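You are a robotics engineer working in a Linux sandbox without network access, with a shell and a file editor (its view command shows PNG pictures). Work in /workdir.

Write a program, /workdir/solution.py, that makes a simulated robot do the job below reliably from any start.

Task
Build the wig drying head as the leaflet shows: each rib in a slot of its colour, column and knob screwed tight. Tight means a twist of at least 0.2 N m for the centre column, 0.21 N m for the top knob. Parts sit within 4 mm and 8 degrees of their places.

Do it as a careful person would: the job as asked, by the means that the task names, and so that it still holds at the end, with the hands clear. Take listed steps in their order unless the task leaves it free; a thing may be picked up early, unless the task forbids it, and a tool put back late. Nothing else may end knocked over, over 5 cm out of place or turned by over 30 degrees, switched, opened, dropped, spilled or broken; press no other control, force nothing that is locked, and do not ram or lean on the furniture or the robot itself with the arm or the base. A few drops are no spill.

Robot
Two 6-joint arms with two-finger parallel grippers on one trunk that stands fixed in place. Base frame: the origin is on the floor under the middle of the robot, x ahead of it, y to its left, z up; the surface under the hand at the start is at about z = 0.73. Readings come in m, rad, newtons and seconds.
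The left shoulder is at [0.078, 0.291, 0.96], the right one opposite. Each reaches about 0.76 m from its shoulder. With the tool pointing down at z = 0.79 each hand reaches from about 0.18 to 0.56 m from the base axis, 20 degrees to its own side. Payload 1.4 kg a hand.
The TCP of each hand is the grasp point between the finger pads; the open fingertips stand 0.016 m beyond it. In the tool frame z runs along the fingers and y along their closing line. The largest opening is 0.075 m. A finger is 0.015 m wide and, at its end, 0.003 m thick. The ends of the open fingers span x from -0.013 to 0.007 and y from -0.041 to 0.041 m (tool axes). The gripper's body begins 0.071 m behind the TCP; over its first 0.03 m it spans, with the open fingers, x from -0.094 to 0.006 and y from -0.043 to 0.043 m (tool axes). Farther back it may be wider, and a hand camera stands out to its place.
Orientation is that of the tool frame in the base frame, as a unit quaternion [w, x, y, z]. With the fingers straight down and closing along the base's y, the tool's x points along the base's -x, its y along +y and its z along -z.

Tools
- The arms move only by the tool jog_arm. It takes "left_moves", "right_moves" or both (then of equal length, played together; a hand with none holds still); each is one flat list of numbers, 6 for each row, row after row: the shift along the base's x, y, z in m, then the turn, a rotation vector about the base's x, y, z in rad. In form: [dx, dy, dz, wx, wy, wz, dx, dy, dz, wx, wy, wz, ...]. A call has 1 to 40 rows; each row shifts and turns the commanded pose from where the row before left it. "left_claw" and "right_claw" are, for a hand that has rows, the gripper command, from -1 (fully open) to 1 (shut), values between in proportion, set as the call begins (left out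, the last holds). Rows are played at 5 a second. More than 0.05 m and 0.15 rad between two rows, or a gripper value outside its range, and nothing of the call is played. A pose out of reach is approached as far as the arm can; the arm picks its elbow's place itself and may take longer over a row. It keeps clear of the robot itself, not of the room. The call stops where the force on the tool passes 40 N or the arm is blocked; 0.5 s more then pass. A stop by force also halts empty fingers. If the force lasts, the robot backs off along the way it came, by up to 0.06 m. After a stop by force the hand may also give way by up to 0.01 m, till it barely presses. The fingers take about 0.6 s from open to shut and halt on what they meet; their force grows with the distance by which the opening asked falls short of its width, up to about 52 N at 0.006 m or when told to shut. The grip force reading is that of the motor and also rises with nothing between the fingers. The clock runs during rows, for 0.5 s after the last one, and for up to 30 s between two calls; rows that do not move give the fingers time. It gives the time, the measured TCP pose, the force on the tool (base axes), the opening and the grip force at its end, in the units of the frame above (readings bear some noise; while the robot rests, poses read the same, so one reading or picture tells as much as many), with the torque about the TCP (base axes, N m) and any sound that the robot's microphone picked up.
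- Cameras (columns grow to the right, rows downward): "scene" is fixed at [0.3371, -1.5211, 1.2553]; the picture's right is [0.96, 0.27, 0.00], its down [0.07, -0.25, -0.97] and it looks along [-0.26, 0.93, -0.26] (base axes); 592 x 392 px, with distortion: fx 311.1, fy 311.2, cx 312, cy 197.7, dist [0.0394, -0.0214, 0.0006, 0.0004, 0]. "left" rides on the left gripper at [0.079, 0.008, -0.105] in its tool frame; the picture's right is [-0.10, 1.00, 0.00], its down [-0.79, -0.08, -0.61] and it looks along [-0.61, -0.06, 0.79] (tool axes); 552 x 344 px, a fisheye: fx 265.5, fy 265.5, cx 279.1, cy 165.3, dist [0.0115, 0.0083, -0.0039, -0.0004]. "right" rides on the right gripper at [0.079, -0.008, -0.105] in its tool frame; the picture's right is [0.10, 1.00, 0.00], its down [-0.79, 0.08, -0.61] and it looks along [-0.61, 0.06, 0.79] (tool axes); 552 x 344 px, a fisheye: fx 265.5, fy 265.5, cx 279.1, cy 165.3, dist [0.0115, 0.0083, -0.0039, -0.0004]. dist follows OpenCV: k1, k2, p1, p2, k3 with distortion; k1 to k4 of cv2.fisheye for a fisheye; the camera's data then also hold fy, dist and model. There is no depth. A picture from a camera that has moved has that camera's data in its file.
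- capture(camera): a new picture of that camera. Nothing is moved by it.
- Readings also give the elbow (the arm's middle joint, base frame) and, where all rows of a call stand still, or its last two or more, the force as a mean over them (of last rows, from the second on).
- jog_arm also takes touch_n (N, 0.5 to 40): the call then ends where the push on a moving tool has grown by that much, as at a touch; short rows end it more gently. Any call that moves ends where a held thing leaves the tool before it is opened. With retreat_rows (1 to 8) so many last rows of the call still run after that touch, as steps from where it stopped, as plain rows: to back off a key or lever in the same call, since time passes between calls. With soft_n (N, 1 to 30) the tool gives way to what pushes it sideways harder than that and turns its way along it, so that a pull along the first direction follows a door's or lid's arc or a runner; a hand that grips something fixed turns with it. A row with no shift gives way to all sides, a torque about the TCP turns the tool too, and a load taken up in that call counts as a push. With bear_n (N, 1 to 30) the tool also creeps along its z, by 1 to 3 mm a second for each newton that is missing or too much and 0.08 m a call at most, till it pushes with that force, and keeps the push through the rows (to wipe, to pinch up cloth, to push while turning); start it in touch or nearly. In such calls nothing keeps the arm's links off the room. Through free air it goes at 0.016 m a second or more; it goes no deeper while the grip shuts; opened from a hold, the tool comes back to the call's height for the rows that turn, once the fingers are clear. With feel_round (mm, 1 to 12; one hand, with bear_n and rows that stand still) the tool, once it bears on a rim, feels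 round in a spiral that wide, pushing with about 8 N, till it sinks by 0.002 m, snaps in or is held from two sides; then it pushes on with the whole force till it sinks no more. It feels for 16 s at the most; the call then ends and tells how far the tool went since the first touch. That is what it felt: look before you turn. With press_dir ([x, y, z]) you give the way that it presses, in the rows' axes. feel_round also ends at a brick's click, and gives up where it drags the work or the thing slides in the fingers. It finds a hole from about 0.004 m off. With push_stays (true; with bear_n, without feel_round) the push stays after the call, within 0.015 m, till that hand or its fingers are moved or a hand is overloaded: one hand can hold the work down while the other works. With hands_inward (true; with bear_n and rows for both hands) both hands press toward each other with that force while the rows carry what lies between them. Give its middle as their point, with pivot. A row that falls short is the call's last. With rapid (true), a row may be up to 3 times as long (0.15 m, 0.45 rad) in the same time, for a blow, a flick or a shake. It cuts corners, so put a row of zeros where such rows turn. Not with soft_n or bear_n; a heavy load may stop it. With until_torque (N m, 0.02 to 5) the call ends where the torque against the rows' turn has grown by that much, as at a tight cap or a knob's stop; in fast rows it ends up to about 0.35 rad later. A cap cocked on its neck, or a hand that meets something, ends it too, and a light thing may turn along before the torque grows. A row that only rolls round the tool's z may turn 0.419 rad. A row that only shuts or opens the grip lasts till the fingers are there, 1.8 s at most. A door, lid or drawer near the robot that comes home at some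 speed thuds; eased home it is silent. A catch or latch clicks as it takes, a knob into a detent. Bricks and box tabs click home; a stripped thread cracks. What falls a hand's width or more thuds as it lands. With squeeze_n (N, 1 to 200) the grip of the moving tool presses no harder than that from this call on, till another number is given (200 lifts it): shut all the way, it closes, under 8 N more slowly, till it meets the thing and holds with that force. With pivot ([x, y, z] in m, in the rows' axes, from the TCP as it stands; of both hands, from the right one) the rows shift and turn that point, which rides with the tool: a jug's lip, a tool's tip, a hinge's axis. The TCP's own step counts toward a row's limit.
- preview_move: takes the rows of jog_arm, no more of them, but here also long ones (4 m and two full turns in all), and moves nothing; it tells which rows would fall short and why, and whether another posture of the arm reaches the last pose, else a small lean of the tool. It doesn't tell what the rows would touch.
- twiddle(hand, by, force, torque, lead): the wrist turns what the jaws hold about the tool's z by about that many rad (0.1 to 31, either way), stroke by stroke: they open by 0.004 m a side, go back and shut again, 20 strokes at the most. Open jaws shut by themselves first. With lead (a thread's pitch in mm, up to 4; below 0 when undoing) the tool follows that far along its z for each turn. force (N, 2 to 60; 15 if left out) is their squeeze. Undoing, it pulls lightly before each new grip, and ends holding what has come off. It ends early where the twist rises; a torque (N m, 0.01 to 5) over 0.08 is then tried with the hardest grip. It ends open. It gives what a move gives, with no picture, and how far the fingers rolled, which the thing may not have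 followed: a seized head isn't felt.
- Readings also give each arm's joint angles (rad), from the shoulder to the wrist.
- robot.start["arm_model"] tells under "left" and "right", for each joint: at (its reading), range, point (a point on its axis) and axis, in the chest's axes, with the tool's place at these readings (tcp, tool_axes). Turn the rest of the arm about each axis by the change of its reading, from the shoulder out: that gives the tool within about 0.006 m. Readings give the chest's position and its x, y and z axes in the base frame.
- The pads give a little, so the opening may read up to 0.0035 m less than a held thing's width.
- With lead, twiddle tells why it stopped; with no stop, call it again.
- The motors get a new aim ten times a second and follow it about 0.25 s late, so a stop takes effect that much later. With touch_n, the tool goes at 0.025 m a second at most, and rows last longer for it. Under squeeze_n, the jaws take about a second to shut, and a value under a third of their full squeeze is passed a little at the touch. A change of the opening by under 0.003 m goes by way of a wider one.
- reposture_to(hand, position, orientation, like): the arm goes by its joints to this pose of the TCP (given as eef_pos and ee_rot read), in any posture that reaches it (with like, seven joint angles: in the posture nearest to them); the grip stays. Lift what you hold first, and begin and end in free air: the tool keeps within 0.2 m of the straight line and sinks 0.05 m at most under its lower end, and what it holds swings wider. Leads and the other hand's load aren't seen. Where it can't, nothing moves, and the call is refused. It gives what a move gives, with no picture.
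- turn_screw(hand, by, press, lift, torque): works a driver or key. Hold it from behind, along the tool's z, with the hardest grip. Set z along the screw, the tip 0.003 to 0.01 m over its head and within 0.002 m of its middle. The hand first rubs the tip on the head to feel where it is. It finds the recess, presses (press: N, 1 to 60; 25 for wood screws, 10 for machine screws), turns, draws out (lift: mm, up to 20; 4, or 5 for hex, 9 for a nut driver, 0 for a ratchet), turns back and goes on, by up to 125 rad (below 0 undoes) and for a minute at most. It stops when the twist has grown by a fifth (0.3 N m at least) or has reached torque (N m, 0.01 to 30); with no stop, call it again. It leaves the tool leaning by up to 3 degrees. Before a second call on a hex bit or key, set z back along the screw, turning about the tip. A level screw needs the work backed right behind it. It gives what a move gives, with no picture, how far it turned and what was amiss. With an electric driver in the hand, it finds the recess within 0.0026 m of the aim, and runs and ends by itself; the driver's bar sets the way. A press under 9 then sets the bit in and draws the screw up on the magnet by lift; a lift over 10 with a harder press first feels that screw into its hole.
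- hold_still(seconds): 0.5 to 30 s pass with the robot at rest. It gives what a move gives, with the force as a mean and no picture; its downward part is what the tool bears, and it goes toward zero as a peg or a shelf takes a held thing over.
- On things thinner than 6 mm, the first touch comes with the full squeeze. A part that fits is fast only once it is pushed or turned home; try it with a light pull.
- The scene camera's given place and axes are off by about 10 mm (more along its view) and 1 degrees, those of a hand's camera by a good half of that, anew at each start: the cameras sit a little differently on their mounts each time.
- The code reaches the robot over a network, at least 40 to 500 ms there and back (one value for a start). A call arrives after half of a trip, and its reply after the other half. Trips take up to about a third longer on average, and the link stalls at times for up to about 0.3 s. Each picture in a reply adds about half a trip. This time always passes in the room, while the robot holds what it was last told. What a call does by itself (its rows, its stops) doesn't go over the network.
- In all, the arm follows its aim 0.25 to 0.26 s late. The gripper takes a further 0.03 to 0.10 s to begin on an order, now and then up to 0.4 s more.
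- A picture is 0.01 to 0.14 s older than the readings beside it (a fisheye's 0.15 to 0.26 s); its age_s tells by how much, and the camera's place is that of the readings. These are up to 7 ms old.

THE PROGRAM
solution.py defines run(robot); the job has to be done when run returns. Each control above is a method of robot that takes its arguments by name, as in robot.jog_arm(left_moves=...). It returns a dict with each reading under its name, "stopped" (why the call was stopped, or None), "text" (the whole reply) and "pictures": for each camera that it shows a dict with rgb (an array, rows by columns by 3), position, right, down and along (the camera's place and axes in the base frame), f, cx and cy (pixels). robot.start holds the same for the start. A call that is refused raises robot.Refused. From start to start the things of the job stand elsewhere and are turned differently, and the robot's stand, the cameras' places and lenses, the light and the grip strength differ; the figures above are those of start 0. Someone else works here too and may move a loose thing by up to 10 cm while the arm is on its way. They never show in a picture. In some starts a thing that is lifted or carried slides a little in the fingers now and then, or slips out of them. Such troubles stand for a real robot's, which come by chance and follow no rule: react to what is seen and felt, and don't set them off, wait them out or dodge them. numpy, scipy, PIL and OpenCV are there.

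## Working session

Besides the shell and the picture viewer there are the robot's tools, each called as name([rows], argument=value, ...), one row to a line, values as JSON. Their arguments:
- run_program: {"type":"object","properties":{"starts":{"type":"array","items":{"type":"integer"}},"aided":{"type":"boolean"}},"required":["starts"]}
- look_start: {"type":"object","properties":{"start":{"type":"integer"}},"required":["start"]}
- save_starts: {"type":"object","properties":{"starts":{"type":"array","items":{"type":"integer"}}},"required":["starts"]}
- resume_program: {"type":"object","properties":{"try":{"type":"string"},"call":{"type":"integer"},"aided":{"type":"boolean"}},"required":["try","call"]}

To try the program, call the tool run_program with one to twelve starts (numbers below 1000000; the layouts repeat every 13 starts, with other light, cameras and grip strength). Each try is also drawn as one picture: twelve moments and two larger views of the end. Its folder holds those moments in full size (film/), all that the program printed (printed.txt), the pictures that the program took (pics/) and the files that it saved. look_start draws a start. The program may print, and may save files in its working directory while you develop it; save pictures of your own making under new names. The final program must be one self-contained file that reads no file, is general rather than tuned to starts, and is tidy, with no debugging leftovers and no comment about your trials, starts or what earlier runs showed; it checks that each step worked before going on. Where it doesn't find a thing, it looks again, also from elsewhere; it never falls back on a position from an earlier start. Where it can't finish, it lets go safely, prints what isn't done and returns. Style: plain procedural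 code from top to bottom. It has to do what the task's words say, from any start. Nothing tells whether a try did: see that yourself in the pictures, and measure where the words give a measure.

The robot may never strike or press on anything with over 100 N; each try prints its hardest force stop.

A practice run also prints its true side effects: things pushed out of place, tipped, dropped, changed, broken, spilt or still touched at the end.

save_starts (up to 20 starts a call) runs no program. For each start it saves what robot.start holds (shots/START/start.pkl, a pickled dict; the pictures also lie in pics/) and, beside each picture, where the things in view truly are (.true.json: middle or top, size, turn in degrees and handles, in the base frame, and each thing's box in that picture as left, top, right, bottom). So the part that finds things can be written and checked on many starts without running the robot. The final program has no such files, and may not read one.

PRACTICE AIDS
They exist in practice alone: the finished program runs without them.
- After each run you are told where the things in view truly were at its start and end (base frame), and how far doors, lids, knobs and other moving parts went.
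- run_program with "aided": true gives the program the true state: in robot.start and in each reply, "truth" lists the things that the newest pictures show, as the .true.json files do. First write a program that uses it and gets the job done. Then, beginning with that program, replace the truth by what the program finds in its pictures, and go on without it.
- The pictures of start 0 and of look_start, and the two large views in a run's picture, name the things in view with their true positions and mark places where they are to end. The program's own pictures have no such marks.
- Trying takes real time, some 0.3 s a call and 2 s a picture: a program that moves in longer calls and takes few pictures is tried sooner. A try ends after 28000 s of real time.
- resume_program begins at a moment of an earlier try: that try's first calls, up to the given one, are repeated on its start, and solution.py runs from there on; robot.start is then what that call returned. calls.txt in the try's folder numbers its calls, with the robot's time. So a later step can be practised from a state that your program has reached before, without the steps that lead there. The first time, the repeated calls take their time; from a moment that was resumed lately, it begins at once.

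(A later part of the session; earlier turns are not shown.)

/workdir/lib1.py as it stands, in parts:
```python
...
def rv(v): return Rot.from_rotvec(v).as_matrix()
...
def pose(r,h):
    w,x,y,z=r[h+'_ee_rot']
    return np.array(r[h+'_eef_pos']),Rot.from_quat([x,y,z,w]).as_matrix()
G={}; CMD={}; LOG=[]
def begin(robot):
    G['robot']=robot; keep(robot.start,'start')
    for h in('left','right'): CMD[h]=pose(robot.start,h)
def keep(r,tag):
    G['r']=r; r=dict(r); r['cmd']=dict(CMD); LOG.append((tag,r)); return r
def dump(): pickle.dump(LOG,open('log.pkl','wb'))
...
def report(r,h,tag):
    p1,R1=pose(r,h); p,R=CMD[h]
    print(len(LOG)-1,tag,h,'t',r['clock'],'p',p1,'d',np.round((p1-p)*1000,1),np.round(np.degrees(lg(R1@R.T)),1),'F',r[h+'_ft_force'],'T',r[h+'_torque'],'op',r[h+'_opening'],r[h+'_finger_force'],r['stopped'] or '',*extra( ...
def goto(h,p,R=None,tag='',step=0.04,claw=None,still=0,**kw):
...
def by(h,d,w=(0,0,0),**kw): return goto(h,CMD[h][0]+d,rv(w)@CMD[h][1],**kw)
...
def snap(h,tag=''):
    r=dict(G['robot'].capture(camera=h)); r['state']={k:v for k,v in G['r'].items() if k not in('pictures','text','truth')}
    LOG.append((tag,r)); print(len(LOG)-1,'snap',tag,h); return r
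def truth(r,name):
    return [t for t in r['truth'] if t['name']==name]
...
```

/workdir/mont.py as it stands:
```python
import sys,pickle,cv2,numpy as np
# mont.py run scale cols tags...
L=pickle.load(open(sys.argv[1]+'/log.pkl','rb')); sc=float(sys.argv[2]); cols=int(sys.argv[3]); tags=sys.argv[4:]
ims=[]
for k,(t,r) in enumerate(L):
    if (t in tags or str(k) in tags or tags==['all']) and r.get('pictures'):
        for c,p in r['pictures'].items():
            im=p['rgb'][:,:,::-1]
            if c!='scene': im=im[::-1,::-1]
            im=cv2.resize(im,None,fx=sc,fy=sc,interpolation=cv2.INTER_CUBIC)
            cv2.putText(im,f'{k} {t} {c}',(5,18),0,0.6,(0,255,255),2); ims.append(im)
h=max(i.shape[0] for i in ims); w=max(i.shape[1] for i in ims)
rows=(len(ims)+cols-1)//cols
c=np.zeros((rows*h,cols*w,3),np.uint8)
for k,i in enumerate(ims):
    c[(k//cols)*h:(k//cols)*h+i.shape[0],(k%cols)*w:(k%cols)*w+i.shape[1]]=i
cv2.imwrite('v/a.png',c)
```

run_program(starts=[0], aided=true)

```text
start 0: the program ran to its end; ended at 37 s after 28 calls; force stops 0; side effects: dh neck is still touched; picture: runs/005_start0/film.png
truly, at the start (base frame, m): iron foot middle [0.476, 0.07, 0.786], turned -19.0 degrees; drip dish middle [0.254, 0.158, 0.739], turned -55.0 degrees; neck sleeve middle [0.234, 0.305, 0.75], turned -81.0 degrees; slotted hub middle [0.471, -0.155, 0.743], turned -39.0 degrees; narrow rib middle [0.359, 0.293, 0.8], turned 20.0 degrees; medium rib middle [0.332, 0.379, 0.8], turned 20.0 degrees; wide rib middle [0.352, 0.339, 0.8], turned 20.0 degrees; medium rib middle [0.379, 0.252, 0.8], turned 20.0 degrees; narrow rib middle [0.721, -0.094, 0.8], turned 43.0 degrees; medium rib middle [0.693, -0.058, 0.8], turned 43.0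 degrees; wide rib middle [0.789, -0.153, 0.8], turned 43.0 degrees; medium rib middle [0.755, -0.124, 0.8], turned 43.0 degrees; crown ring middle [0.66, -0.273, 0.736], turned -22.0 degrees; centre column middle [0.519, -0.297, 0.791], turned -68.0 degrees; top knob middle [0.177, 0.419, 0.739], turned -21.0 degrees; rib holder middle [0.358, 0.317, 0.739], turned -70.0 degrees
truly, at the end (base frame, m): iron foot middle [0.341, 0.026, 0.786], turned -45.0 degrees; drip dish middle [0.254, 0.158, 0.739], turned -55.0 degrees; neck sleeve middle [0.343, 0.029, 0.888], turned -68.0 degrees; slotted hub middle [0.471, -0.155, 0.743], turned -39.0 degrees; narrow rib middle [0.359, 0.293, 0.8], turned 20.0 degrees; medium rib middle [0.332, 0.379, 0.8], turned 20.0 degrees; wide rib middle [0.352, 0.339, 0.8], turned 20.0 degrees; medium rib middle [0.379, 0.252, 0.8], turned 20.0 degrees; narrow rib middle [0.721, -0.094, 0.8], turned 43.0 degrees; medium rib middle [0.693, -0.058, 0.8], turned 43.0 degrees; wide rib middle [0.789, -0.153, 0.8], turned 43.0 degrees; medium rib middle [0.755, -0.124, 0.8], turned 43.0 degrees; crown ring middle [0.66, -0.273, 0.736], turned -22.0 degrees; centre column middle [0.519, -0.297, 0.791], turned -68.0 degrees; top knob middle [0.177, 0.419, 0.739], turned -21.0 degrees; rib holder middle [0.358, 0.317, 0.739], turned -70.0 degrees
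  -2.4 -16.5] [-0.4  0.6  0.5] F [-1.3, -1.0, -8.8] T [-0.03, -0.11, 0.22] op 0.0137 51.6 
   truth iron foot [0.476, 0.07, 0.786] -19.0 0 [0.73, 0.842]
9 lift left t 12.6 p [0.4665 0.075  0.8019] d [-12.6   2.8 -35.2] [0.8 3.3 0.5] F [-1.3, 1.3, -13.0] T [-0.27, -0.27, 0.11] op 0.0137 52.0 
10 snap tr left
   truth iron foot [0.466, 0.075, 0.786] -20.0 0 [0.73, 0.842]
11  left t 16.4 p [0.3369 0.02   0.8061] d [ -3.1  20.  -33.9] [4.6 3.  2.3] F [6.9, -1.7, -13.5] T [-0.28, -0.05, 0.15] op 0.0137 51.6 
12 snap tr left
   truth iron foot [0.339, 0.024, 0.79] -43.0 3 [0.728, 0.851]
13  left t 18.8 p [0.3375 0.0219 0.8003] d [-2.5 21.9  0.3] [4.1 2.4 2. ] F [3.3, 3.9, 5.4] T [-0.37, 0.58, 0.02] op 0.0145 52.3 
   truth iron foot [0.341, 0.026, 0.786] -45.0 0 [0.73, 0.842]
14 grip left t 20.6 p [ 0.343  -0.0018  0.8039] d [ 3.  -1.8  3.9] [ 0.2 -0.6  0.3] F [0.2, -1.0, 1.0] T [0.08, -0.02, 0.04] op 0.0603 0.2 
15  left t 21.9 p [0.3213 0.0225 0.9006] d [ 1.3  2.5 -9.4] [0.9 0.3 0.3] F [0.7, -0.3, -1.9] T [-0.02, -0.07, 0.01] op 0.0603 0.1 
16 snap tr left
   truth iron foot [0.341, 0.026, 0.786] -45.0 0 [0.73, 0.842]
17  left t 24.5 p [0.2365 0.3024 0.8992] d [ 2.5 -2.6 -0.8] [ 0.3 -0.2  0.3] F [3.2, 0.4, 1.1] T [0.02, -0.01, 0.04] op 0.0603 0.1 
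18 snap tr left
   truth neck sleeve [0.234, 0.305, 0.75] -81.0 0 [0.73, 0.77]
19  left t 26.9 p [0.2334 0.3046 0.7673] d [ 1.4 -0.4  2.3] [ 0.2 -0.2  0.3] F [-0.1, -0.5, 2.8] T [0.05, 0.07, 0.05] op 0.0603 0.1 
20 settle left t 27.8 p [0.2316 0.3049 0.7649] d [ 0.9 -0.5  2. ] [ 0.3 -0.2  0.2] F [0.0, 0.1, 2.1] T [0.05, 0.07, 0.04] op 0.0603 0.0 
21 snap sleeve left
22 grip left t 30.2 p [0.2308 0.3046 0.7642] d [ 0.1 -0.8  1.3] [ 0.2 -0.2 -0.1] F [-2.7, -0.8, 1.5] T [-0.03, 0.0, 0.05] op 0.0285 51.9 
23  left t 32.3 p [0.2287 0.305  0.8883] d [-2.  -0.4 -4.6] [ 0.2  0.7 -0.1] F [0.4, -0.4, -2.4] T [0.04, -0.07, 0.0] op 0.0285 51.7 
24 snap tr left
   truth neck sleeve [0.229, 0.305, 0.874] -83.0 0 [0.854, 0.894]
25  left t 34.9 p [0.3419 0.0277 0.9027] d [0.9 1.7 2.7] [-0.7 -0.2 -0.4] F [-3.5, 4.8, -1.4] T [-0.02, -0.06, -0.04] op 0.0285 51.6 
26 snap tr left
   truth neck sleeve [0.343, 0.03, 0.888] -68.0 1 [0.868, 0.908]
27  right t 37.0 p [ 0.3054 -0.066   0.9236] d [ -2.9 -70.7  23.8] [-1.9  2.4 -3.6] F [-1.4, -2.7, -0.8] T [-0.02, 0.08, 0.04] op 0.075 0.1  right hand out of reach, approached as far as the arm can: row 6 (row 6: the arm would meet the other arm; short by 0.029 m and 0.035 rad)
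28 snap obs right
```

```bash
cd /workdir; cut -c1-220 runs/005_start0/printed.txt; python3 mont.py runs/005_start0 1.1 3 post tr sleeve obs
```

```text
1  right t 1.7 p [ 0.3014 -0.2497  1.0004] d [1.4 0.3 0.4] [-0.6  0.4 -0.2] F [2.4, 1.6, 1.5] T [-0.04, 0.06, -0.08] op 0.075 0.0 
2  left t 3.4 p [0.4288 0.0833 0.9081] d [-1.2 -1.7  8.1] [-0.6 -0.4  0.1] F [-1.2, 0.5, 1.7] T [-0.04, 0.13, 0.01] op 0.038 0.1 
3  left t 5.2 p [0.4726 0.0718 0.8032] d [-3.4 -0.2  3.2] [0.2 0.1 0.2] F [-4.5, 2.9, -0.2] T [0.02, 0.0, 0.03] op 0.038 0.0 
4 settle left t 6.2 p [0.4758 0.0718 0.7996] d [-3.3 -0.4  2.5] [0.4 0.3 0.3] F [-1.9, 0.7, 0.2] T [0.03, 0.05, 0.04] op 0.038 0.0 
5 snap post left
6 grip left t 8.5 p [0.4752 0.0699 0.7997] d [-3.9 -2.3  2.6] [-0.4  0.5  0.4] F [-4.3, 1.6, 1.6] T [-0.08, -0.1, 0.23] op 0.0138 52.2 
7 snap tr left
   truth iron foot [0.476, 0.07, 0.786] -19.0 0 [0.73, 0.842]
8 lift left t 10.7 p [0.4755 0.0698 0.8006] d [ -3.6  -2.4 -16.5] [-0.4  0.6  0.5] F [-1.3, -1.0, -8.8] T [-0.03, -0.11, 0.22] op 0.0137 51.6 
   truth iron foot [0.476, 0.07, 0.786] -19.0 0 [0.73, 0.842]
9 lift left t 12.6 p [0.4665 0.075  0.8019] d [-12.6   2.8 -35.2] [0.8 3.3 0.5] F [-1.3, 1.3, -13.0] T [-0.27, -0.27, 0.11] op 0.0137 52.0 
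10 snap tr left
   truth iron foot [0.466, 0.075, 0.786] -20.0 0 [0.73, 0.842]
11  left t 16.4 p [0.3369 0.02   0.8061] d [ -3.1  20.  -33.9] [4.6 3.  2.3] F [6.9, -1.7, -13.5] T [-0.28, -0.05, 0.15] op 0.0137 51.6 
12 snap tr left
   truth iron foot [0.339, 0.024, 0.79] -43.0 3 [0.728, 0.851]
13  left t 18.8 p [0.3375 0.0219 0.8003] d [-2.5 21.9  0.3] [4.1 2.4 2. ] F [3.3, 3.9, 5.4] T [-0.37, 0.58, 0.02] op 0.0145 52.3 
   truth iron foot [0.341, 0.026, 0.786] -45.0 0 [0.73, 0.842]
14 grip left t 20.6 p [ 0.343  -0.0018  0.8039] d [ 3.  -1.8  3.9] [ 0.2 -0.6  0.3] F [0.2, -1.0, 1.0] T [0.08, -0.02, 0.04] op 0.0603 0.2 
15  left t 21.9 p [0.3213 0.0225 0.9006] d [ 1.3  2.5 -9.4] [0.9 0.3 0.3] F [0.7, -0.3, -1.9] T [-0.02, -0.07, 0.01] op 0.0603 0.1 
16 snap tr left
   truth iron foot [0.341, 0.026, 0.786] -45.0 0 [0.73, 0.842]
17  left t 24.5 p [0.2365 0.3024 0.8992] d [ 2.5 -2.6 -0.8] [ 0.3 -0.2  0.3] F [3.2, 0.4, 1.1] T [0.02, -0.01, 0.04] op 0.0603 0.1 
18 snap tr left
   truth neck sleeve [0.234, 0.305, 0.75] -81.0 0 [0.73, 0.77]
19  left t 26.9 p [0.2334 0.3046 0.7673] d [ 1.4 -0.4  2.3] [ 0.2 -0.2  0.3] F [-0.1, -0.5, 2.8] T [0.05, 0.07, 0.05] op 0.0603 0.1 
20 settle left t 27.8 p [0.2316 0.3049 0.7649] d [ 0.9 -0.5  2. ] [ 0.3 -0.2  0.2] F [0.0, 0.1, 2.1] T [0.05, 0.07, 0.04] op 0.0603 0.0 
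21 snap sleeve left
22 grip left t 30.2 p [0.2308 0.3046 0.7642] d [ 0.1 -0.8  1.3] [ 0.2 -0.2 -0.1] F [-2.7, -0.8, 1.5] T [-0.03, 0.0, 0.05] op 0.0285 51.9 
23  left t 32.3 p [0.2287 0.305  0.8883] d [-2.  -0.4 -4.6] [ 0.2  0.7 -0.1] F [0.4, -0.4, -2.4] T [0.04, -0.07, 0.0] op 0.0285 51.7 
24 snap tr left
   truth neck sleeve [0.229, 0.305, 0.874] -83.0 0 [0.854, 0.894]
25  left t 34.9 p [0.3419 0.0277 0.9027] d [0.9 1.7 2.7] [-0.7 -0.2 -0.4] F [-3.5, 4.8, -1.4] T [-0.02, -0.06, -0.04] op 0.0285 51.6 
26 snap tr left
   truth neck sleeve [0.343, 0.03, 0.888] -68.0 1 [0.868, 0.908]
27  right t 37.0 p [ 0.3054 -0.066   0.9236] d [ -2.9 -70.7  23.8] [-1.9  2.4 -3.6] F [-1.4, -2.7, -0.8] T [-0.02, 0.08, 0.04] op 0.075 0.1  right hand out of reach, approached as far as the arm can: row 6 (row 6: the ar
28 snap obs right
```

View /workdir/v/a.png

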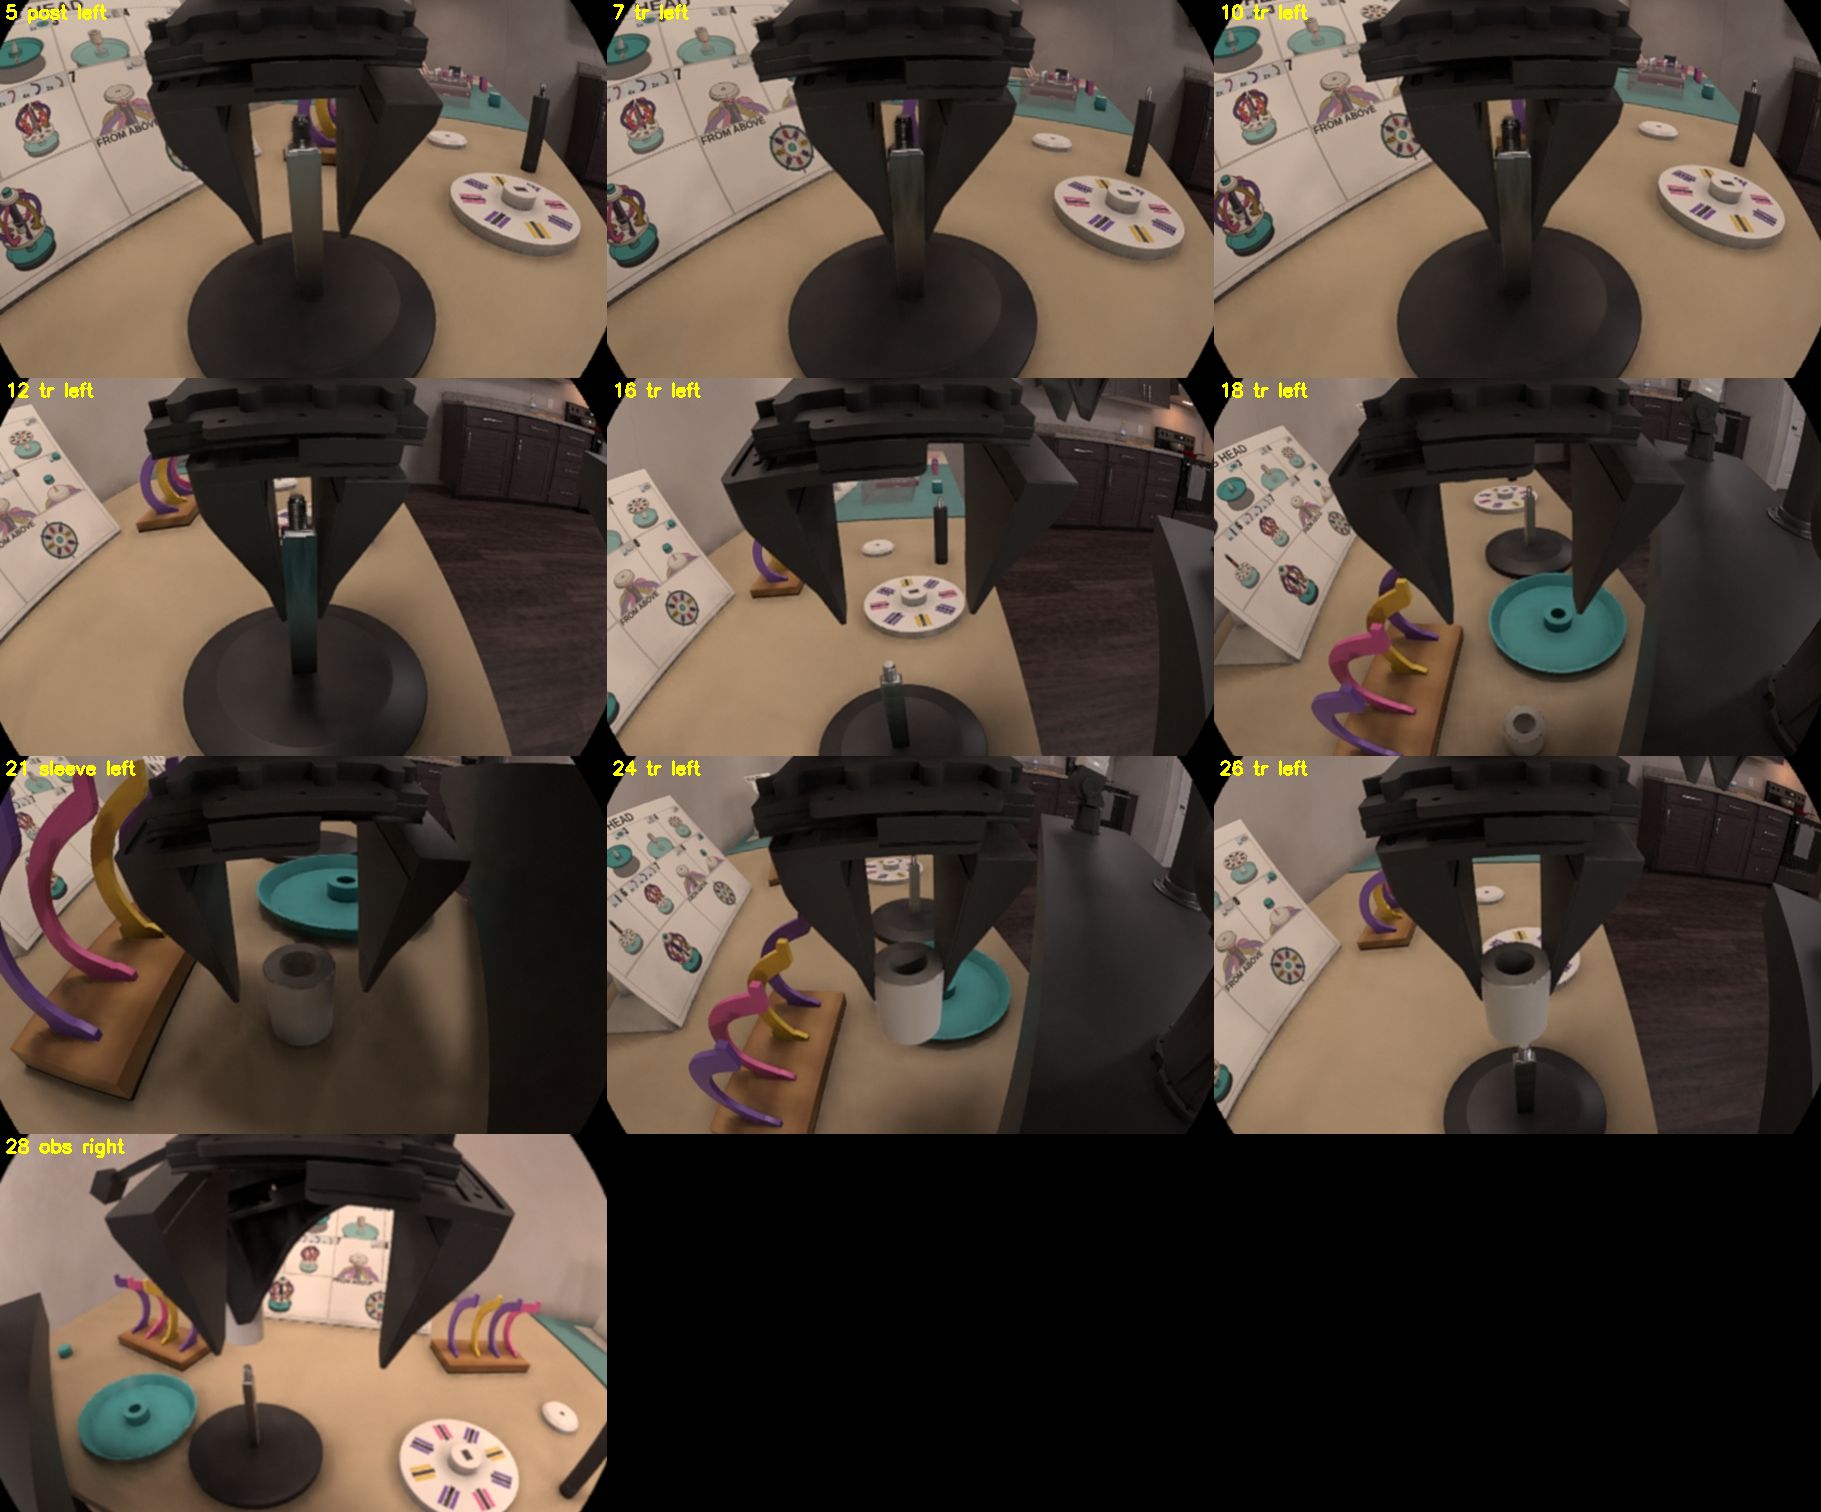

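```bash
cd /workdir; cat >> lib1.py <<'E'
def tq(name,k=0):
    t=truth(G['r'],name)[k]; return np.array(t['centre']),t['yaw'],t['tilt']
def servo(h,name,goal,k=0,n=6,tol=0.0011):
    for i in range(n):
        d=np.array(goal)-tq(name,k)[0]
        if np.abs(d[:2]).max()<tol*.5 and abs(d[2])<0.003: break
        quiet(by,h,d*.9)
def quiet(f,*a,**k):
    import io,contextlib
    with contextlib.redirect_stdout(io.StringIO()): return f(*a,**k)
E
cat lib1.py > solution.py; cat >> solution.py <<'E'
def run(robot):
    begin(robot)
    L='left'
    snap(L); by(L,[0,0,0]); f=tq('iron foot')[0]; print(f,tq('neck sleeve'))
    for off in ([0,0],[.004,0],[0,.004],[-.006,0],[0,-.008]):
        servo(L,'neck sleeve',[f[0]+off[0],f[1]+off[1],.866])
        print('OFFSET',off)
        for i in range(7):
            by(L,[0,0,-.006],step=.003,tag='down'); c,y,t=tq('neck sleeve'); print('      ',((c-tq('iron foot')[0])*1000).round()[:2],'bottom',c[2]-.02,y,t)
        by(L,[0,0,.05],step=.01,tag='up'); print(tq('neck sleeve'),tq('iron foot'))
    dump()
E
```

```text
(no output)
```

resume_program(try="005_start0", call=26, aided=true)

```text
start 0: the program ran to its end; ended at 115 s after 70 calls; force stops 0; side effects: dh neck is still touched; picture: runs/006_start0/film.png
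truly, at the start (base frame, m): iron foot middle [0.476, 0.07, 0.786], turned -19.0 degrees; drip dish middle [0.254, 0.158, 0.739], turned -55.0 degrees; neck sleeve middle [0.234, 0.305, 0.75], turned -81.0 degrees; slotted hub middle [0.471, -0.155, 0.743], turned -39.0 degrees; narrow rib middle [0.359, 0.293, 0.8], turned 20.0 degrees; medium rib middle [0.332, 0.379, 0.8], turned 20.0 degrees; wide rib middle [0.352, 0.339, 0.8], turned 20.0 degrees; medium rib middle [0.379, 0.252, 0.8], turned 20.0 degrees; narrow rib middle [0.721, -0.094, 0.8], turned 43.0 degrees; medium rib middle [0.693, -0.058, 0.8], turned 43.0 degrees; wide rib middle [0.789, -0.153, 0.8], turned 43.0 degrees; medium rib middle [0.755, -0.124, 0.8], turned 43.0 degrees; crown ring middle [0.66, -0.273, 0.736], turned -22.0 degrees; centre column middle [0.519, -0.297, 0.791], turned -68.0 degrees; top knob middle [0.177, 0.419, 0.739], turned -21.0 degrees; rib holder middle [0.358, 0.317, 0.739], turned -70.0 degrees
truly, at the end (base frame, m): iron foot middle [0.34, 0.026, 0.786], turned -45.0 degrees; drip dish middle [0.254, 0.158, 0.739], turned -55.0 degrees; neck sleeve middle [0.338, 0.018, 0.871], turned -67.0 degrees; slotted hub middle [0.471, -0.155, 0.743], turned -39.0 degrees; narrow rib middle [0.359, 0.293, 0.8], turned 20.0 degrees; medium rib middle [0.332, 0.379, 0.8], turned 20.0 degrees; wide rib middle [0.352, 0.339, 0.8], turned 20.0 degrees; medium rib middle [0.379, 0.252, 0.8], turned 20.0 degrees; narrow rib middle [0.721, -0.094, 0.8], turned 43.0 degrees; medium rib middle [0.693, -0.058, 0.8], turned 43.0 degrees; wide rib middle [0.789, -0.153, 0.8], turned 43.0 degrees; medium rib middle [0.755, -0.124, 0.8], turned 43.0 degrees; crown ring middle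 [0.66, -0.273, 0.736], turned -22.0 degrees; centre column middle [0.519, -0.297, 0.791], turned -68.0 degrees; top knob middle [0.177, 0.419, 0.739], turned -21.0 degrees; rib holder middle [0.358, 0.317, 0.739], turned -70.0 degrees
 ] F [2.4, -2.1, 8.3] T [0.09, 0.04, -0.04] op 0.0285 52.1 
       [-6. -1.] bottom 0.842 -67.0 0
52 down left t 93.2 p [0.3351 0.0226 0.8653] d [-0.  -1.3  2.3] [0.2 0.  0.3] F [-1.6, 1.2, 3.4] T [0.08, 0.03, -0.01] op 0.0285 52.3 
       [-5. -1.] bottom 0.829 -67.0 0
53 down left t 94.5 p [0.3348 0.0222 0.8652] d [-0.3 -1.7  8.2] [0.2 0.  0.2] F [1.7, -1.4, 7.8] T [0.06, 0.06, 0.0] op 0.0285 51.8 
       [-5. -1.] bottom 0.829 -67.0 0
54 down left t 95.8 p [0.3349 0.0222 0.8649] d [-0.2 -1.7 13.9] [ 0.3 -0.1  0.2] F [-0.2, -1.1, 10.0] T [0.16, 0.04, -0.02] op 0.0285 52.1 
       [-5. -1.] bottom 0.829 -67.0 0
55 down left t 97.1 p [0.3348 0.0221 0.8645] d [-0.3 -1.8 19.5] [ 0.2 -0.2  0.2] F [0.8, -0.3, 12.7] T [0.19, 0.0, 0.02] op 0.0285 52.1 
       [-5. -1.] bottom 0.829 -67.0 0
56 up left t 99.0 p [0.3325 0.0261 0.8817] d [ -2.6   2.2 -13.3] [1.5 0.6 0.2] F [1.3, -0.9, -2.0] T [0.01, -0.07, 0.0] op 0.0285 51.4 
(array([0.332, 0.029, 0.865]), -67.0, 2) (array([0.34 , 0.026, 0.786]), -45.0, 0)
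OFFSET [0, -0.008]
63 down left t 105.6 p [0.3405 0.0146 0.8785] d [-0.  -1.2  2.1] [ 0.3 -0.5  0.3] F [-0.8, 1.4, 1.6] T [0.09, 0.02, 0.0] op 0.0285 51.4 
       [ 1. -9.] bottom 0.843 -67.0 1
64 down left t 106.9 p [0.3403 0.0141 0.8782] d [-0.2 -1.7  7.8] [ 0.3 -0.5  0.3] F [1.1, -1.7, 6.0] T [0.11, 0.09, -0.02] op 0.0285 52.0 
       [  1. -10.] bottom 0.842 -67.0 1
65 down left t 108.2 p [0.3405 0.0141 0.878 ] d [-0.  -1.7 13.6] [ 0.1 -0.5  0.2] F [1.6, -2.1, 8.8] T [0.22, 0.12, 0.04] op 0.0285 52.0 
       [  1. -10.] bottom 0.842 -67.0 1
66 down left t 109.5 p [0.3405 0.0141 0.8776] d [-0.  -1.7 19.2] [ 0.1 -0.6  0.3] F [2.1, -2.4, 11.7] T [0.25, 0.13, 0.03] op 0.0285 52.2 
       [  1. -10.] bottom 0.842 -67.0 1
67 down left t 110.8 p [0.3405 0.0144 0.8772] d [-0.  -1.4 24.8] [-0.1 -0.8  0.3] F [1.1, -0.9, 15.0] T [0.3, 0.17, 0.04] op 0.0285 51.7 
       [  1. -10.] bottom 0.842 -67.0 1
68 down left t 112.1 p [0.3403 0.0139 0.877 ] d [-0.2 -1.9 30.6] [-0.3 -1.   0.3] F [-0.4, 0.0, 18.0] T [0.38, 0.16, 0.04] op 0.0285 52.3 
       [  1. -10.] bottom 0.842 -67.0 1
69 down left t 113.4 p [0.3406 0.0141 0.8767] d [ 0.1 -1.7 36.3] [-0.4 -1.2  0.3] F [-1.3, 1.2, 21.1] T [0.45, 0.21, 0.05] op 0.0285 52.3 
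       [  1. -10.] bottom 0.842 -67.0 1
70 up left t 115.3 p [0.3383 0.0164 0.8878] d [-2.2  0.6 -2.6] [ 0.5 -0.   0.2] F [-2.9, 1.7, -1.3] T [-0.03, -0.03, 0.03] op 0.0285 51.8 
(array([0.338, 0.018, 0.871]), -67.0, 1) (array([0.34 , 0.026, 0.786]), -45.0, 0)
```

```bash
cd /workdir; ls runs; cut -c1-200 runs/006*/printed.txt | sed 's/ T \[.*\] op/ op/'
```

```text
002_start0
003_start0
004_start0
005_start0
006_start0
1 snap  left
2  left t 35.5 p [0.3423 0.0266 0.9027] d [0.  0.  0.1] [0. 0. 0.] F [-3.6, 3.3, -2.0] op 0.0286 52.2 
[0.34  0.026 0.786] (array([0.343, 0.029, 0.887]), -67.0, 0)
OFFSET [0, 0]
8 down left t 41.3 p [0.3397 0.0233 0.8787] d [-2.6 -0.6  1. ] [0.3 0.2 0.2] F [0.9, -1.1, 1.1] op 0.0286 51.8 
       [ 0. -1.] bottom 0.842 -67.0 0
9 down left t 42.5 p [0.3421 0.0215 0.876 ] d [-0.2 -2.4  4.3] [-0.1 -0.2  0.2] F [0.7, 0.9, 1.7] op 0.0286 51.6 
       [ 2. -3.] bottom 0.84 -67.0 0
10 down left t 43.9 p [0.3419 0.0216 0.8699] d [-0.4 -2.3  4.2] [-0.1 -0.1  0.2] F [0.7, 1.2, 1.0] op 0.0285 51.9 
       [ 2. -3.] bottom 0.834 -67.0 0
11 down left t 45.1 p [0.3423 0.0215 0.8651] d [-0.  -2.4  5.4] [-0.1 -0.2  0.2] F [-1.5, 0.4, 2.8] op 0.0285 51.4 
       [ 2. -3.] bottom 0.829 -67.0 0
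12 down left t 46.4 p [0.342  0.021  0.8649] d [-0.3 -2.9 11.2] [-0.1 -0.2  0.2] F [0.8, 0.6, 6.4] op 0.0285 51.5 
       [ 2. -3.] bottom 0.829 -67.0 0
13 down left t 47.7 p [0.3424 0.0213 0.8646] d [ 0.1 -2.6 16.9] [-0.1 -0.2  0.2] F [0.3, 0.1, 10.9] op 0.0285 51.4 
       [ 2. -3.] bottom 0.829 -67.0 0
14 down left t 49.0 p [0.3422 0.0213 0.8646] d [-0.1 -2.6 22.9] [-0.3 -0.4  0.2] F [0.3, -0.3, 13.1] op 0.0285 52.0 
       [ 2. -3.] bottom 0.829 -67.0 1
15 up left t 50.9 p [0.3389 0.0253 0.8792] d [ -3.4   1.4 -12.5] [1.2 1.2 0.2] F [-0.6, 0.7, -2.3] op 0.0285 51.8 
(array([0.338, 0.027, 0.862]), -67.0, 2) (array([0.34 , 0.026, 0.786]), -45.0, 0)
OFFSET [0.004, 0]
22 down left t 57.6 p [0.3439 0.0251 0.8773] d [-1.1 -1.5 -1.2] [0.6 0.4 0.1] F [1.2, -1.7, 0.1] op 0.0285 52.2 
       [4. 1.] bottom 0.841 -67.0 1
23 down left t 58.9 p [0.3445 0.0247 0.8738] d [-0.5 -1.9  1.3] [0.4 0.1 0.2] F [0.8, -2.0, 0.9] op 0.0285 52.3 
       [5. 1.] bottom 0.838 -67.0 0
24 down left t 60.2 p [0.345  0.0244 0.8698] d [-0.  -2.2  3.3] [-0.  -0.2  0.3] F [0.3, -0.3, 2.1] op 0.0285 52.0 
       [5. 0.] bottom 0.834 -67.0 0
25 down left t 61.5 p [0.3454 0.025  0.8654] d [ 0.4 -1.6  4.9] [-0.  -0.2  0.3] F [2.2, -1.6, 3.9] op 0.0285 52.2 
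       [5. 0.] bottom 0.829 -67.0 0
26 down left t 62.7 p [0.345  0.0246 0.865 ] d [-0.  -2.  10.5] [-0.  -0.2  0.3] F [1.5, -0.7, 7.7] op 0.0285 52.2 
       [5. 0.] bottom 0.829 -67.0 0
27 down left t 64.0 p [0.3446 0.0239 0.8648] d [-0.4 -2.7 16.3] [ 0.  -0.2  0.1] F [2.2, -2.0, 10.5] op 0.0285 52.3 
       [5. 0.] bottom 0.829 -67.0 0
28 down left t 65.3 p [0.3445 0.024  0.8645] d [-0.5 -2.6 22. ] [-0.4 -0.6  0.1] F [0.7, -0.8, 13.0] op 0.0285 51.7 
       [5. 0.] bottom 0.829 -67.0 1
29 up left t 67.2 p [0.3426 0.0264 0.8822] d [ -2.4  -0.2 -10.3] [1.1 0.8 0.1] F [-1.6, 1.0, -2.2] op 0.0285 51.8 
(array([0.342, 0.029, 0.866]), -67.0, 1) (array([0.34 , 0.026, 0.786]), -45.0, 0)
OFFSET [0, 0.004]
35 down left t 73.0 p [0.3413 0.0261 0.8841] d [-1.  -0.5  0.3] [0.3 0.2 0.2] F [-0.5, 0.1, 0.8] op 0.0285 52.2 
       [1. 2.] bottom 0.848 -67.0 0
36 down left t 74.3 p [0.3428 0.0246 0.8806] d [ 0.5 -2.   2.8] [ 0.  -0.2  0.1] F [-0.4, 0.3, 0.9] op 0.0285 51.8 
       [3. 1.] bottom 0.845 -67.0 0
37 down left t 75.6 p [0.3425 0.0248 0.8753] d [ 0.2 -1.8  3.5] [ 0.  -0.2  0.1] F [-1.3, 1.9, 2.0] op 0.0285 52.2 
       [3. 1.] bottom 0.839 -67.0 0
38 down left t 76.9 p [0.3429 0.0241 0.8694] d [ 0.6 -2.5  3.6] [ 0.  -0.2  0.1] F [-0.3, -0.8, 1.3] op 0.0285 52.0 
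       [3. 0.] bottom 0.833 -67.0 0
39 down left t 78.2 p [0.3426 0.0245 0.8653] d [ 0.3 -2.1  5.5] [ 0.  -0.2  0.1] F [-0.8, 1.9, 4.6] op 0.0285 52.2 
       [3. 1.] bottom 0.829 -67.0 0
40 down left t 79.5 p [0.3426 0.0243 0.8651] d [ 0.3 -2.3 11.3] [ 0.  -0.2  0.1] F [0.9, 0.1, 6.8] op 0.0285 51.8 
       [3. 1.] bottom 0.829 -67.0 0
41 down left t 80.8 p [0.343  0.0244 0.8649] d [ 0.7 -2.2 17.1] [-0.  -0.3  0.3] F [2.7, -2.0, 10.7] op 0.0285 51.8 
       [3. 1.] bottom 0.829 -67.0 0
42 up left t 82.7 p [0.3383 0.0286 0.8854] d [ -4.    2.  -12.4] [1.2 1.1 0.1] F [0.4, -0.2, -3.1] op 0.0285 52.4 
(array([0.338, 0.031, 0.868]), -67.0, 2) (array([0.34 , 0.026, 0.786]), -45.0, 0)
OFFSET [-0.006, 0]
49 down left t 89.3 p [0.334  0.0226 0.8788] d [-1.1 -1.3 -2.2] [0.8 0.7 0.1] F [1.8, -1.8, 1.8] op 0.0285 51.9 
       [-6. -1.] bottom 0.842 -67.0 1
50 down left t 90.6 p [0.3339 0.0225 0.8784] d [-1.2 -1.4  3.4] [0.5 0.6 0. ] F [3.6, -3.3, 6.3] op 0.0285 52.2 
       [-6. -1.] bottom 0.842 -67.0 1
51 down left t 91.9 p [0.3335 0.0226 0.8781] d [-1.6 -1.3  9.1] [0.2 0.3 0. ] F [2.4, -2.1, 8.3] op 0.0285 52.1 
       [-6. -1.] bottom 0.842 -67.0 0
52 down left t 93.2 p [0.3351 0.0226 0.8653] d [-0.  -1.3  2.3] [0.2 0.  0.3] F [-1.6, 1.2, 3.4] op 0.0285 52.3 
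       [-5. -1.] bottom 0.829 -67.0 0
53 down left t 94.5 p [0.3348 0.0222 0.8652] d [-0.3 -1.7  8.2] [0.2 0.  0.2] F [1.7, -1.4, 7.8] op 0.0285 51.8 
       [-5. -1.] bottom 0.829 -67.0 0
54 down left t 95.8 p [0.3349 0.0222 0.8649] d [-0.2 -1.7 13.9] [ 0.3 -0.1  0.2] F [-0.2, -1.1, 10.0] op 0.0285 52.1 
       [-5. -1.] bottom 0.829 -67.0 0
55 down left t 97.1 p [0.3348 0.0221 0.8645] d [-0.3 -1.8 19.5] [ 0.2 -0.2  0.2] F [0.8, -0.3, 12.7] op 0.0285 52.1 
       [-5. -1.] bottom 0.829 -67.0 0
56 up left t 99.0 p [0.3325 0.0261 0.8817] d [ -2.6   2.2 -13.3] [1.5 0.6 0.2] F [1.3, -0.9, -2.0] op 0.0285 51.4 
(array([0.332, 0.029, 0.865]), -67.0, 2) (array([0.34 , 0.026, 0.786]), -45.0, 0)
OFFSET [0, -0.008]
63 down left t 105.6 p [0.3405 0.0146 0.8785] d [-0.  -1.2  2.1] [ 0.3 -0.5  0.3] F [-0.8, 1.4, 1.6] op 0.0285 51.4 
       [ 1. -9.] bottom 0.843 -67.0 1
64 down left t 106.9 p [0.3403 0.0141 0.8782] d [-0.2 -1.7  7.8] [ 0.3 -0.5  0.3] F [1.1, -1.7, 6.0] op 0.0285 52.0 
       [  1. -10.] bottom 0.842 -67.0 1
65 down left t 108.2 p [0.3405 0.0141 0.878 ] d [-0.  -1.7 13.6] [ 0.1 -0.5  0.2] F [1.6, -2.1, 8.8] op 0.0285 52.0 
       [  1. -10.] bottom 0.842 -67.0 1
66 down left t 109.5 p [0.3405 0.0141 0.8776] d [-0.  -1.7 19.2] [ 0.1 -0.6  0.3] F [2.1, -2.4, 11.7] op 0.0285 52.2 
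       [  1. -10.] bottom 0.842 -67.0 1
67 down left t 110.8 p [0.3405 0.0144 0.8772] d [-0.  -1.4 24.8] [-0.1 -0.8  0.3] F [1.1, -0.9, 15.0] op 0.0285 51.7 
       [  1. -10.] bottom 0.842 -67.0 1
68 down left t 112.1 p [0.3403 0.0139 0.877 ] d [-0.2 -1.9 30.6] [-0.3 -1.   0.3] F [-0.4, 0.0, 18.0] op 0.0285 52.3 
       [  1. -10.] bottom 0.842 -67.0 1
69 down left t 113.4 p [0.3406 0.0141 0.8767] d [ 0.1 -1.7 36.3] [-0.4 -1.2  0.3] F [-1.3, 1.2, 21.1] op 0.0285 52.3 
       [  1. -10.] bottom 0.842 -67.0 1
70 up left t 115.3 p [0.3383 0.0164 0.8878] d [-2.2  0.6 -2.6] [ 0.5 -0.   0.2] F [-2.9, 1.7, -1.3] op 0.0285 51.8 
(array([0.338, 0.018, 0.871]), -67.0, 1) (array([0.34 , 0.026, 0.786]), -45.0, 0)
```

```bash
cd /workdir; cat >> lib1.py <<'E'
def path(h,offs,tag='path',**kw):
    "offs: list of 6-vectors, offsets from the present command"
    o=np.array(offs,float); d=np.diff(np.vstack([np.zeros(6),o]),axis=0)
    r=G['robot'].jog_arm(**{h+'_moves':[float(x) for x in d.ravel()]},**kw)
    CMD[h]=(CMD[h][0]+o[-1,:3],rv(o[-1,3:])@CMD[h][1]); keep(r,tag); report(r,h,tag)
    if r['stopped'] or 'bear_n' in kw: CMD[h]=pose(r,h)
    return r
E
cat lib1.py > solution.py; cat >> solution.py <<'E'
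def st():
    c,y,t=tq('neck sleeve'); print('      ',((c-tq('iron foot')[0])*1000).round()[:2],'bottom',round(c[2]-.02,3),y,t,'foot',tq('iron foot'))
def run(robot):
    begin(robot)
    L='left'
    snap(L); by(L,[0,0,0]); f=tq('iron foot')[0]; print(f,tq('neck sleeve'))
    R0=CMD[L][1]
    for k,off in enumerate(([.002,0],[.002,0],[0,.003],[-.002,0],[0,-.002])):
        goto(L,CMD[L][0],R0)
        servo(L,'neck sleeve',[f[0]+off[0],f[1]+off[1],.868])
        print('OFFSET',off)
        by(L,[0,0,-.024],step=.003,tag='down'); st()
        if k==0:
            by(L,[0,0,0],still=3,bear_n=6,feel_round=6,press_dir=[0,0,-1],tag='feel'); st()
            by(L,[0,0,0],still=1); st()
        else:
            for rad in (.003,.005,.007):
                a=np.arange(16)*np.pi/4
                path(L,[[rad*np.cos(x),rad*np.sin(x),0,0,0,0] for x in a]+[[0]*6]); st()
        by(L,[0,0,-.01],step=.003,tag='down'); st()
        by(L,[0,0,.06],step=.01,tag='up'); st()
    dump()
E
```

```text
(no output)
```

resume_program(try="005_start0", call=26, aided=true)

```text
start 0: the program ran to its end; ended at 162 s after 63 calls; force stops 0; side effects: dh neck is still touched; picture: runs/007_start0/film.png
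truly, at the start (base frame, m): iron foot middle [0.476, 0.07, 0.786], turned -19.0 degrees; drip dish middle [0.254, 0.158, 0.739], turned -55.0 degrees; neck sleeve middle [0.234, 0.305, 0.75], turned -81.0 degrees; slotted hub middle [0.471, -0.155, 0.743], turned -39.0 degrees; narrow rib middle [0.359, 0.293, 0.8], turned 20.0 degrees; medium rib middle [0.332, 0.379, 0.8], turned 20.0 degrees; wide rib middle [0.352, 0.339, 0.8], turned 20.0 degrees; medium rib middle [0.379, 0.252, 0.8], turned 20.0 degrees; narrow rib middle [0.721, -0.094, 0.8], turned 43.0 degrees; medium rib middle [0.693, -0.058, 0.8], turned 43.0 degrees; wide rib middle [0.789, -0.153, 0.8], turned 43.0 degrees; medium rib middle [0.755, -0.124, 0.8], turned 43.0 degrees; crown ring middle [0.66, -0.273, 0.736], turned -22.0 degrees; centre column middle [0.519, -0.297, 0.791], turned -68.0 degrees; top knob middle [0.177, 0.419, 0.739], turned -21.0 degrees; rib holder middle [0.358, 0.317, 0.739], turned -70.0 degrees
truly, at the end (base frame, m): iron foot middle [0.34, 0.026, 0.786], turned -45.0 degrees; drip dish middle [0.254, 0.158, 0.739], turned -55.0 degrees; neck sleeve middle [0.341, 0.026, 0.886], turned -67.0 degrees; slotted hub middle [0.471, -0.155, 0.743], turned -39.0 degrees; narrow rib middle [0.359, 0.293, 0.8], turned 20.0 degrees; medium rib middle [0.332, 0.379, 0.8], turned 20.0 degrees; wide rib middle [0.352, 0.339, 0.8], turned 20.0 degrees; medium rib middle [0.379, 0.252, 0.8], turned 20.0 degrees; narrow rib middle [0.721, -0.094, 0.8], turned 43.0 degrees; medium rib middle [0.693, -0.058, 0.8], turned 43.0 degrees; wide rib middle [0.789, -0.153, 0.8], turned 43.0 degrees; medium rib middle [0.755, -0.124, 0.8], turned 43.0 degrees; crown ring middle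 [0.66, -0.273, 0.736], turned -22.0 degrees; centre column middle [0.519, -0.297, 0.791], turned -68.0 degrees; top knob middle [0.177, 0.419, 0.739], turned -21.0 degrees; rib holder middle [0.358, 0.317, 0.739], turned -70.0 degrees
0285 52.2 
       [-1. -2.] bottom 0.829 -67.0 3 foot (array([0.34 , 0.026, 0.786]), -45.0, 0)
47 path left t 129.6 p [0.3387 0.0216 0.8651] d [ 13.2 -10.2 -10.4] [-0.9 -2.4  0.2] F [1.1, -1.6, 5.3] T [0.14, 0.05, 0.03] op 0.0285 52.5 
       [-1. -3.] bottom 0.829 -67.0 2 foot (array([0.34 , 0.026, 0.786]), -45.0, 0)
48 path left t 133.7 p [0.3387 0.0213 0.8652] d [ 13.2 -10.5 -10.3] [-0.9 -2.5  0.3] F [2.9, -3.8, 5.0] T [0.11, 0.04, 0.06] op 0.0285 52.1 
       [-1. -4.] bottom 0.829 -67.0 3 foot (array([0.34 , 0.026, 0.786]), -45.0, 0)
49 down left t 135.2 p [0.3387 0.0211 0.8646] d [ 13.2 -10.7  -0.9] [-1.1 -2.5  0.3] F [0.5, -1.7, 10.8] T [0.24, 0.07, 0.03] op 0.0285 51.7 
       [-1. -4.] bottom 0.829 -67.0 3 foot (array([0.34 , 0.026, 0.786]), -45.0, 0)
50 up left t 137.1 p [0.3342 0.0261 0.8978] d [  8.7  -5.7 -27.7] [ 0.3 -1.1  0.1] F [0.7, -1.1, -3.0] T [0.04, -0.07, 0.02] op 0.0285 52.0 
       [-6.  1.] bottom 0.861 -67.0 1 foot (array([0.34 , 0.026, 0.786]), -45.0, 0)
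51  left t 138.0 p [0.3339 0.0259 0.8977] d [  8.4  -5.9 -27.8] [ 0.3 -1.1  0.1] F [0.2, -0.1, -1.8] T [0.0, -0.03, -0.01] op 0.0285 52.8 
OFFSET [0, -0.002]
58 down left t 145.8 p [0.3433 0.0217 0.8689] d [ 11.5 -10.1 -12.8] [-1.  -2.2  0.3] F [0.1, -0.1, 1.6] T [0.08, -0.01, 0.04] op 0.0285 51.9 
       [ 3. -3.] bottom 0.833 -67.0 2 foot (array([0.34 , 0.026, 0.786]), -45.0, 0)
59 path left t 149.9 p [0.3438 0.0227 0.8661] d [ 12.   -9.1 -15.6] [-0.9 -2.1  0.1] F [0.2, -0.3, 1.4] T [0.05, 0.04, 0.03] op 0.0285 52.1 
       [ 4. -2.] bottom 0.83 -67.0 2 foot (array([0.34 , 0.026, 0.786]), -45.0, 0)
60 path left t 154.0 p [0.3445 0.0223 0.8661] d [ 12.7  -9.5 -15.6] [-0.8 -2.   0.3] F [2.6, -2.0, 2.5] T [0.05, 0.05, 0.04] op 0.0285 52.5 
       [ 4. -2.] bottom 0.83 -67.0 2 foot (array([0.34 , 0.026, 0.786]), -45.0, 0)
61 path left t 158.1 p [0.3439 0.0217 0.8659] d [ 12.1 -10.1 -15.8] [-0.6 -1.9  0.3] F [3.2, -3.1, 3.4] T [0.08, 0.08, 0.07] op 0.0285 51.3 
       [ 4. -3.] bottom 0.83 -67.0 2 foot (array([0.34 , 0.026, 0.786]), -45.0, 0)
62 down left t 159.6 p [0.3437 0.0214 0.8655] d [ 11.9 -10.4  -6.2] [-0.7 -2.1  0.3] F [3.1, -2.8, 8.1] T [0.12, 0.16, 0.02] op 0.0285 51.8 
       [ 4. -3.] bottom 0.83 -67.0 2 foot (array([0.34 , 0.026, 0.786]), -45.0, 0)
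63 up left t 161.7 p [0.3415 0.0252 0.9027] d [  9.7  -6.6 -29. ] [ 0.3 -1.   0.2] F [-0.1, -0.9, -2.2] T [0.01, -0.08, 0.01] op 0.0285 51.9 
       [1. 0.] bottom 0.866 -67.0 1 foot (array([0.34 , 0.026, 0.786]), -45.0, 0)
```

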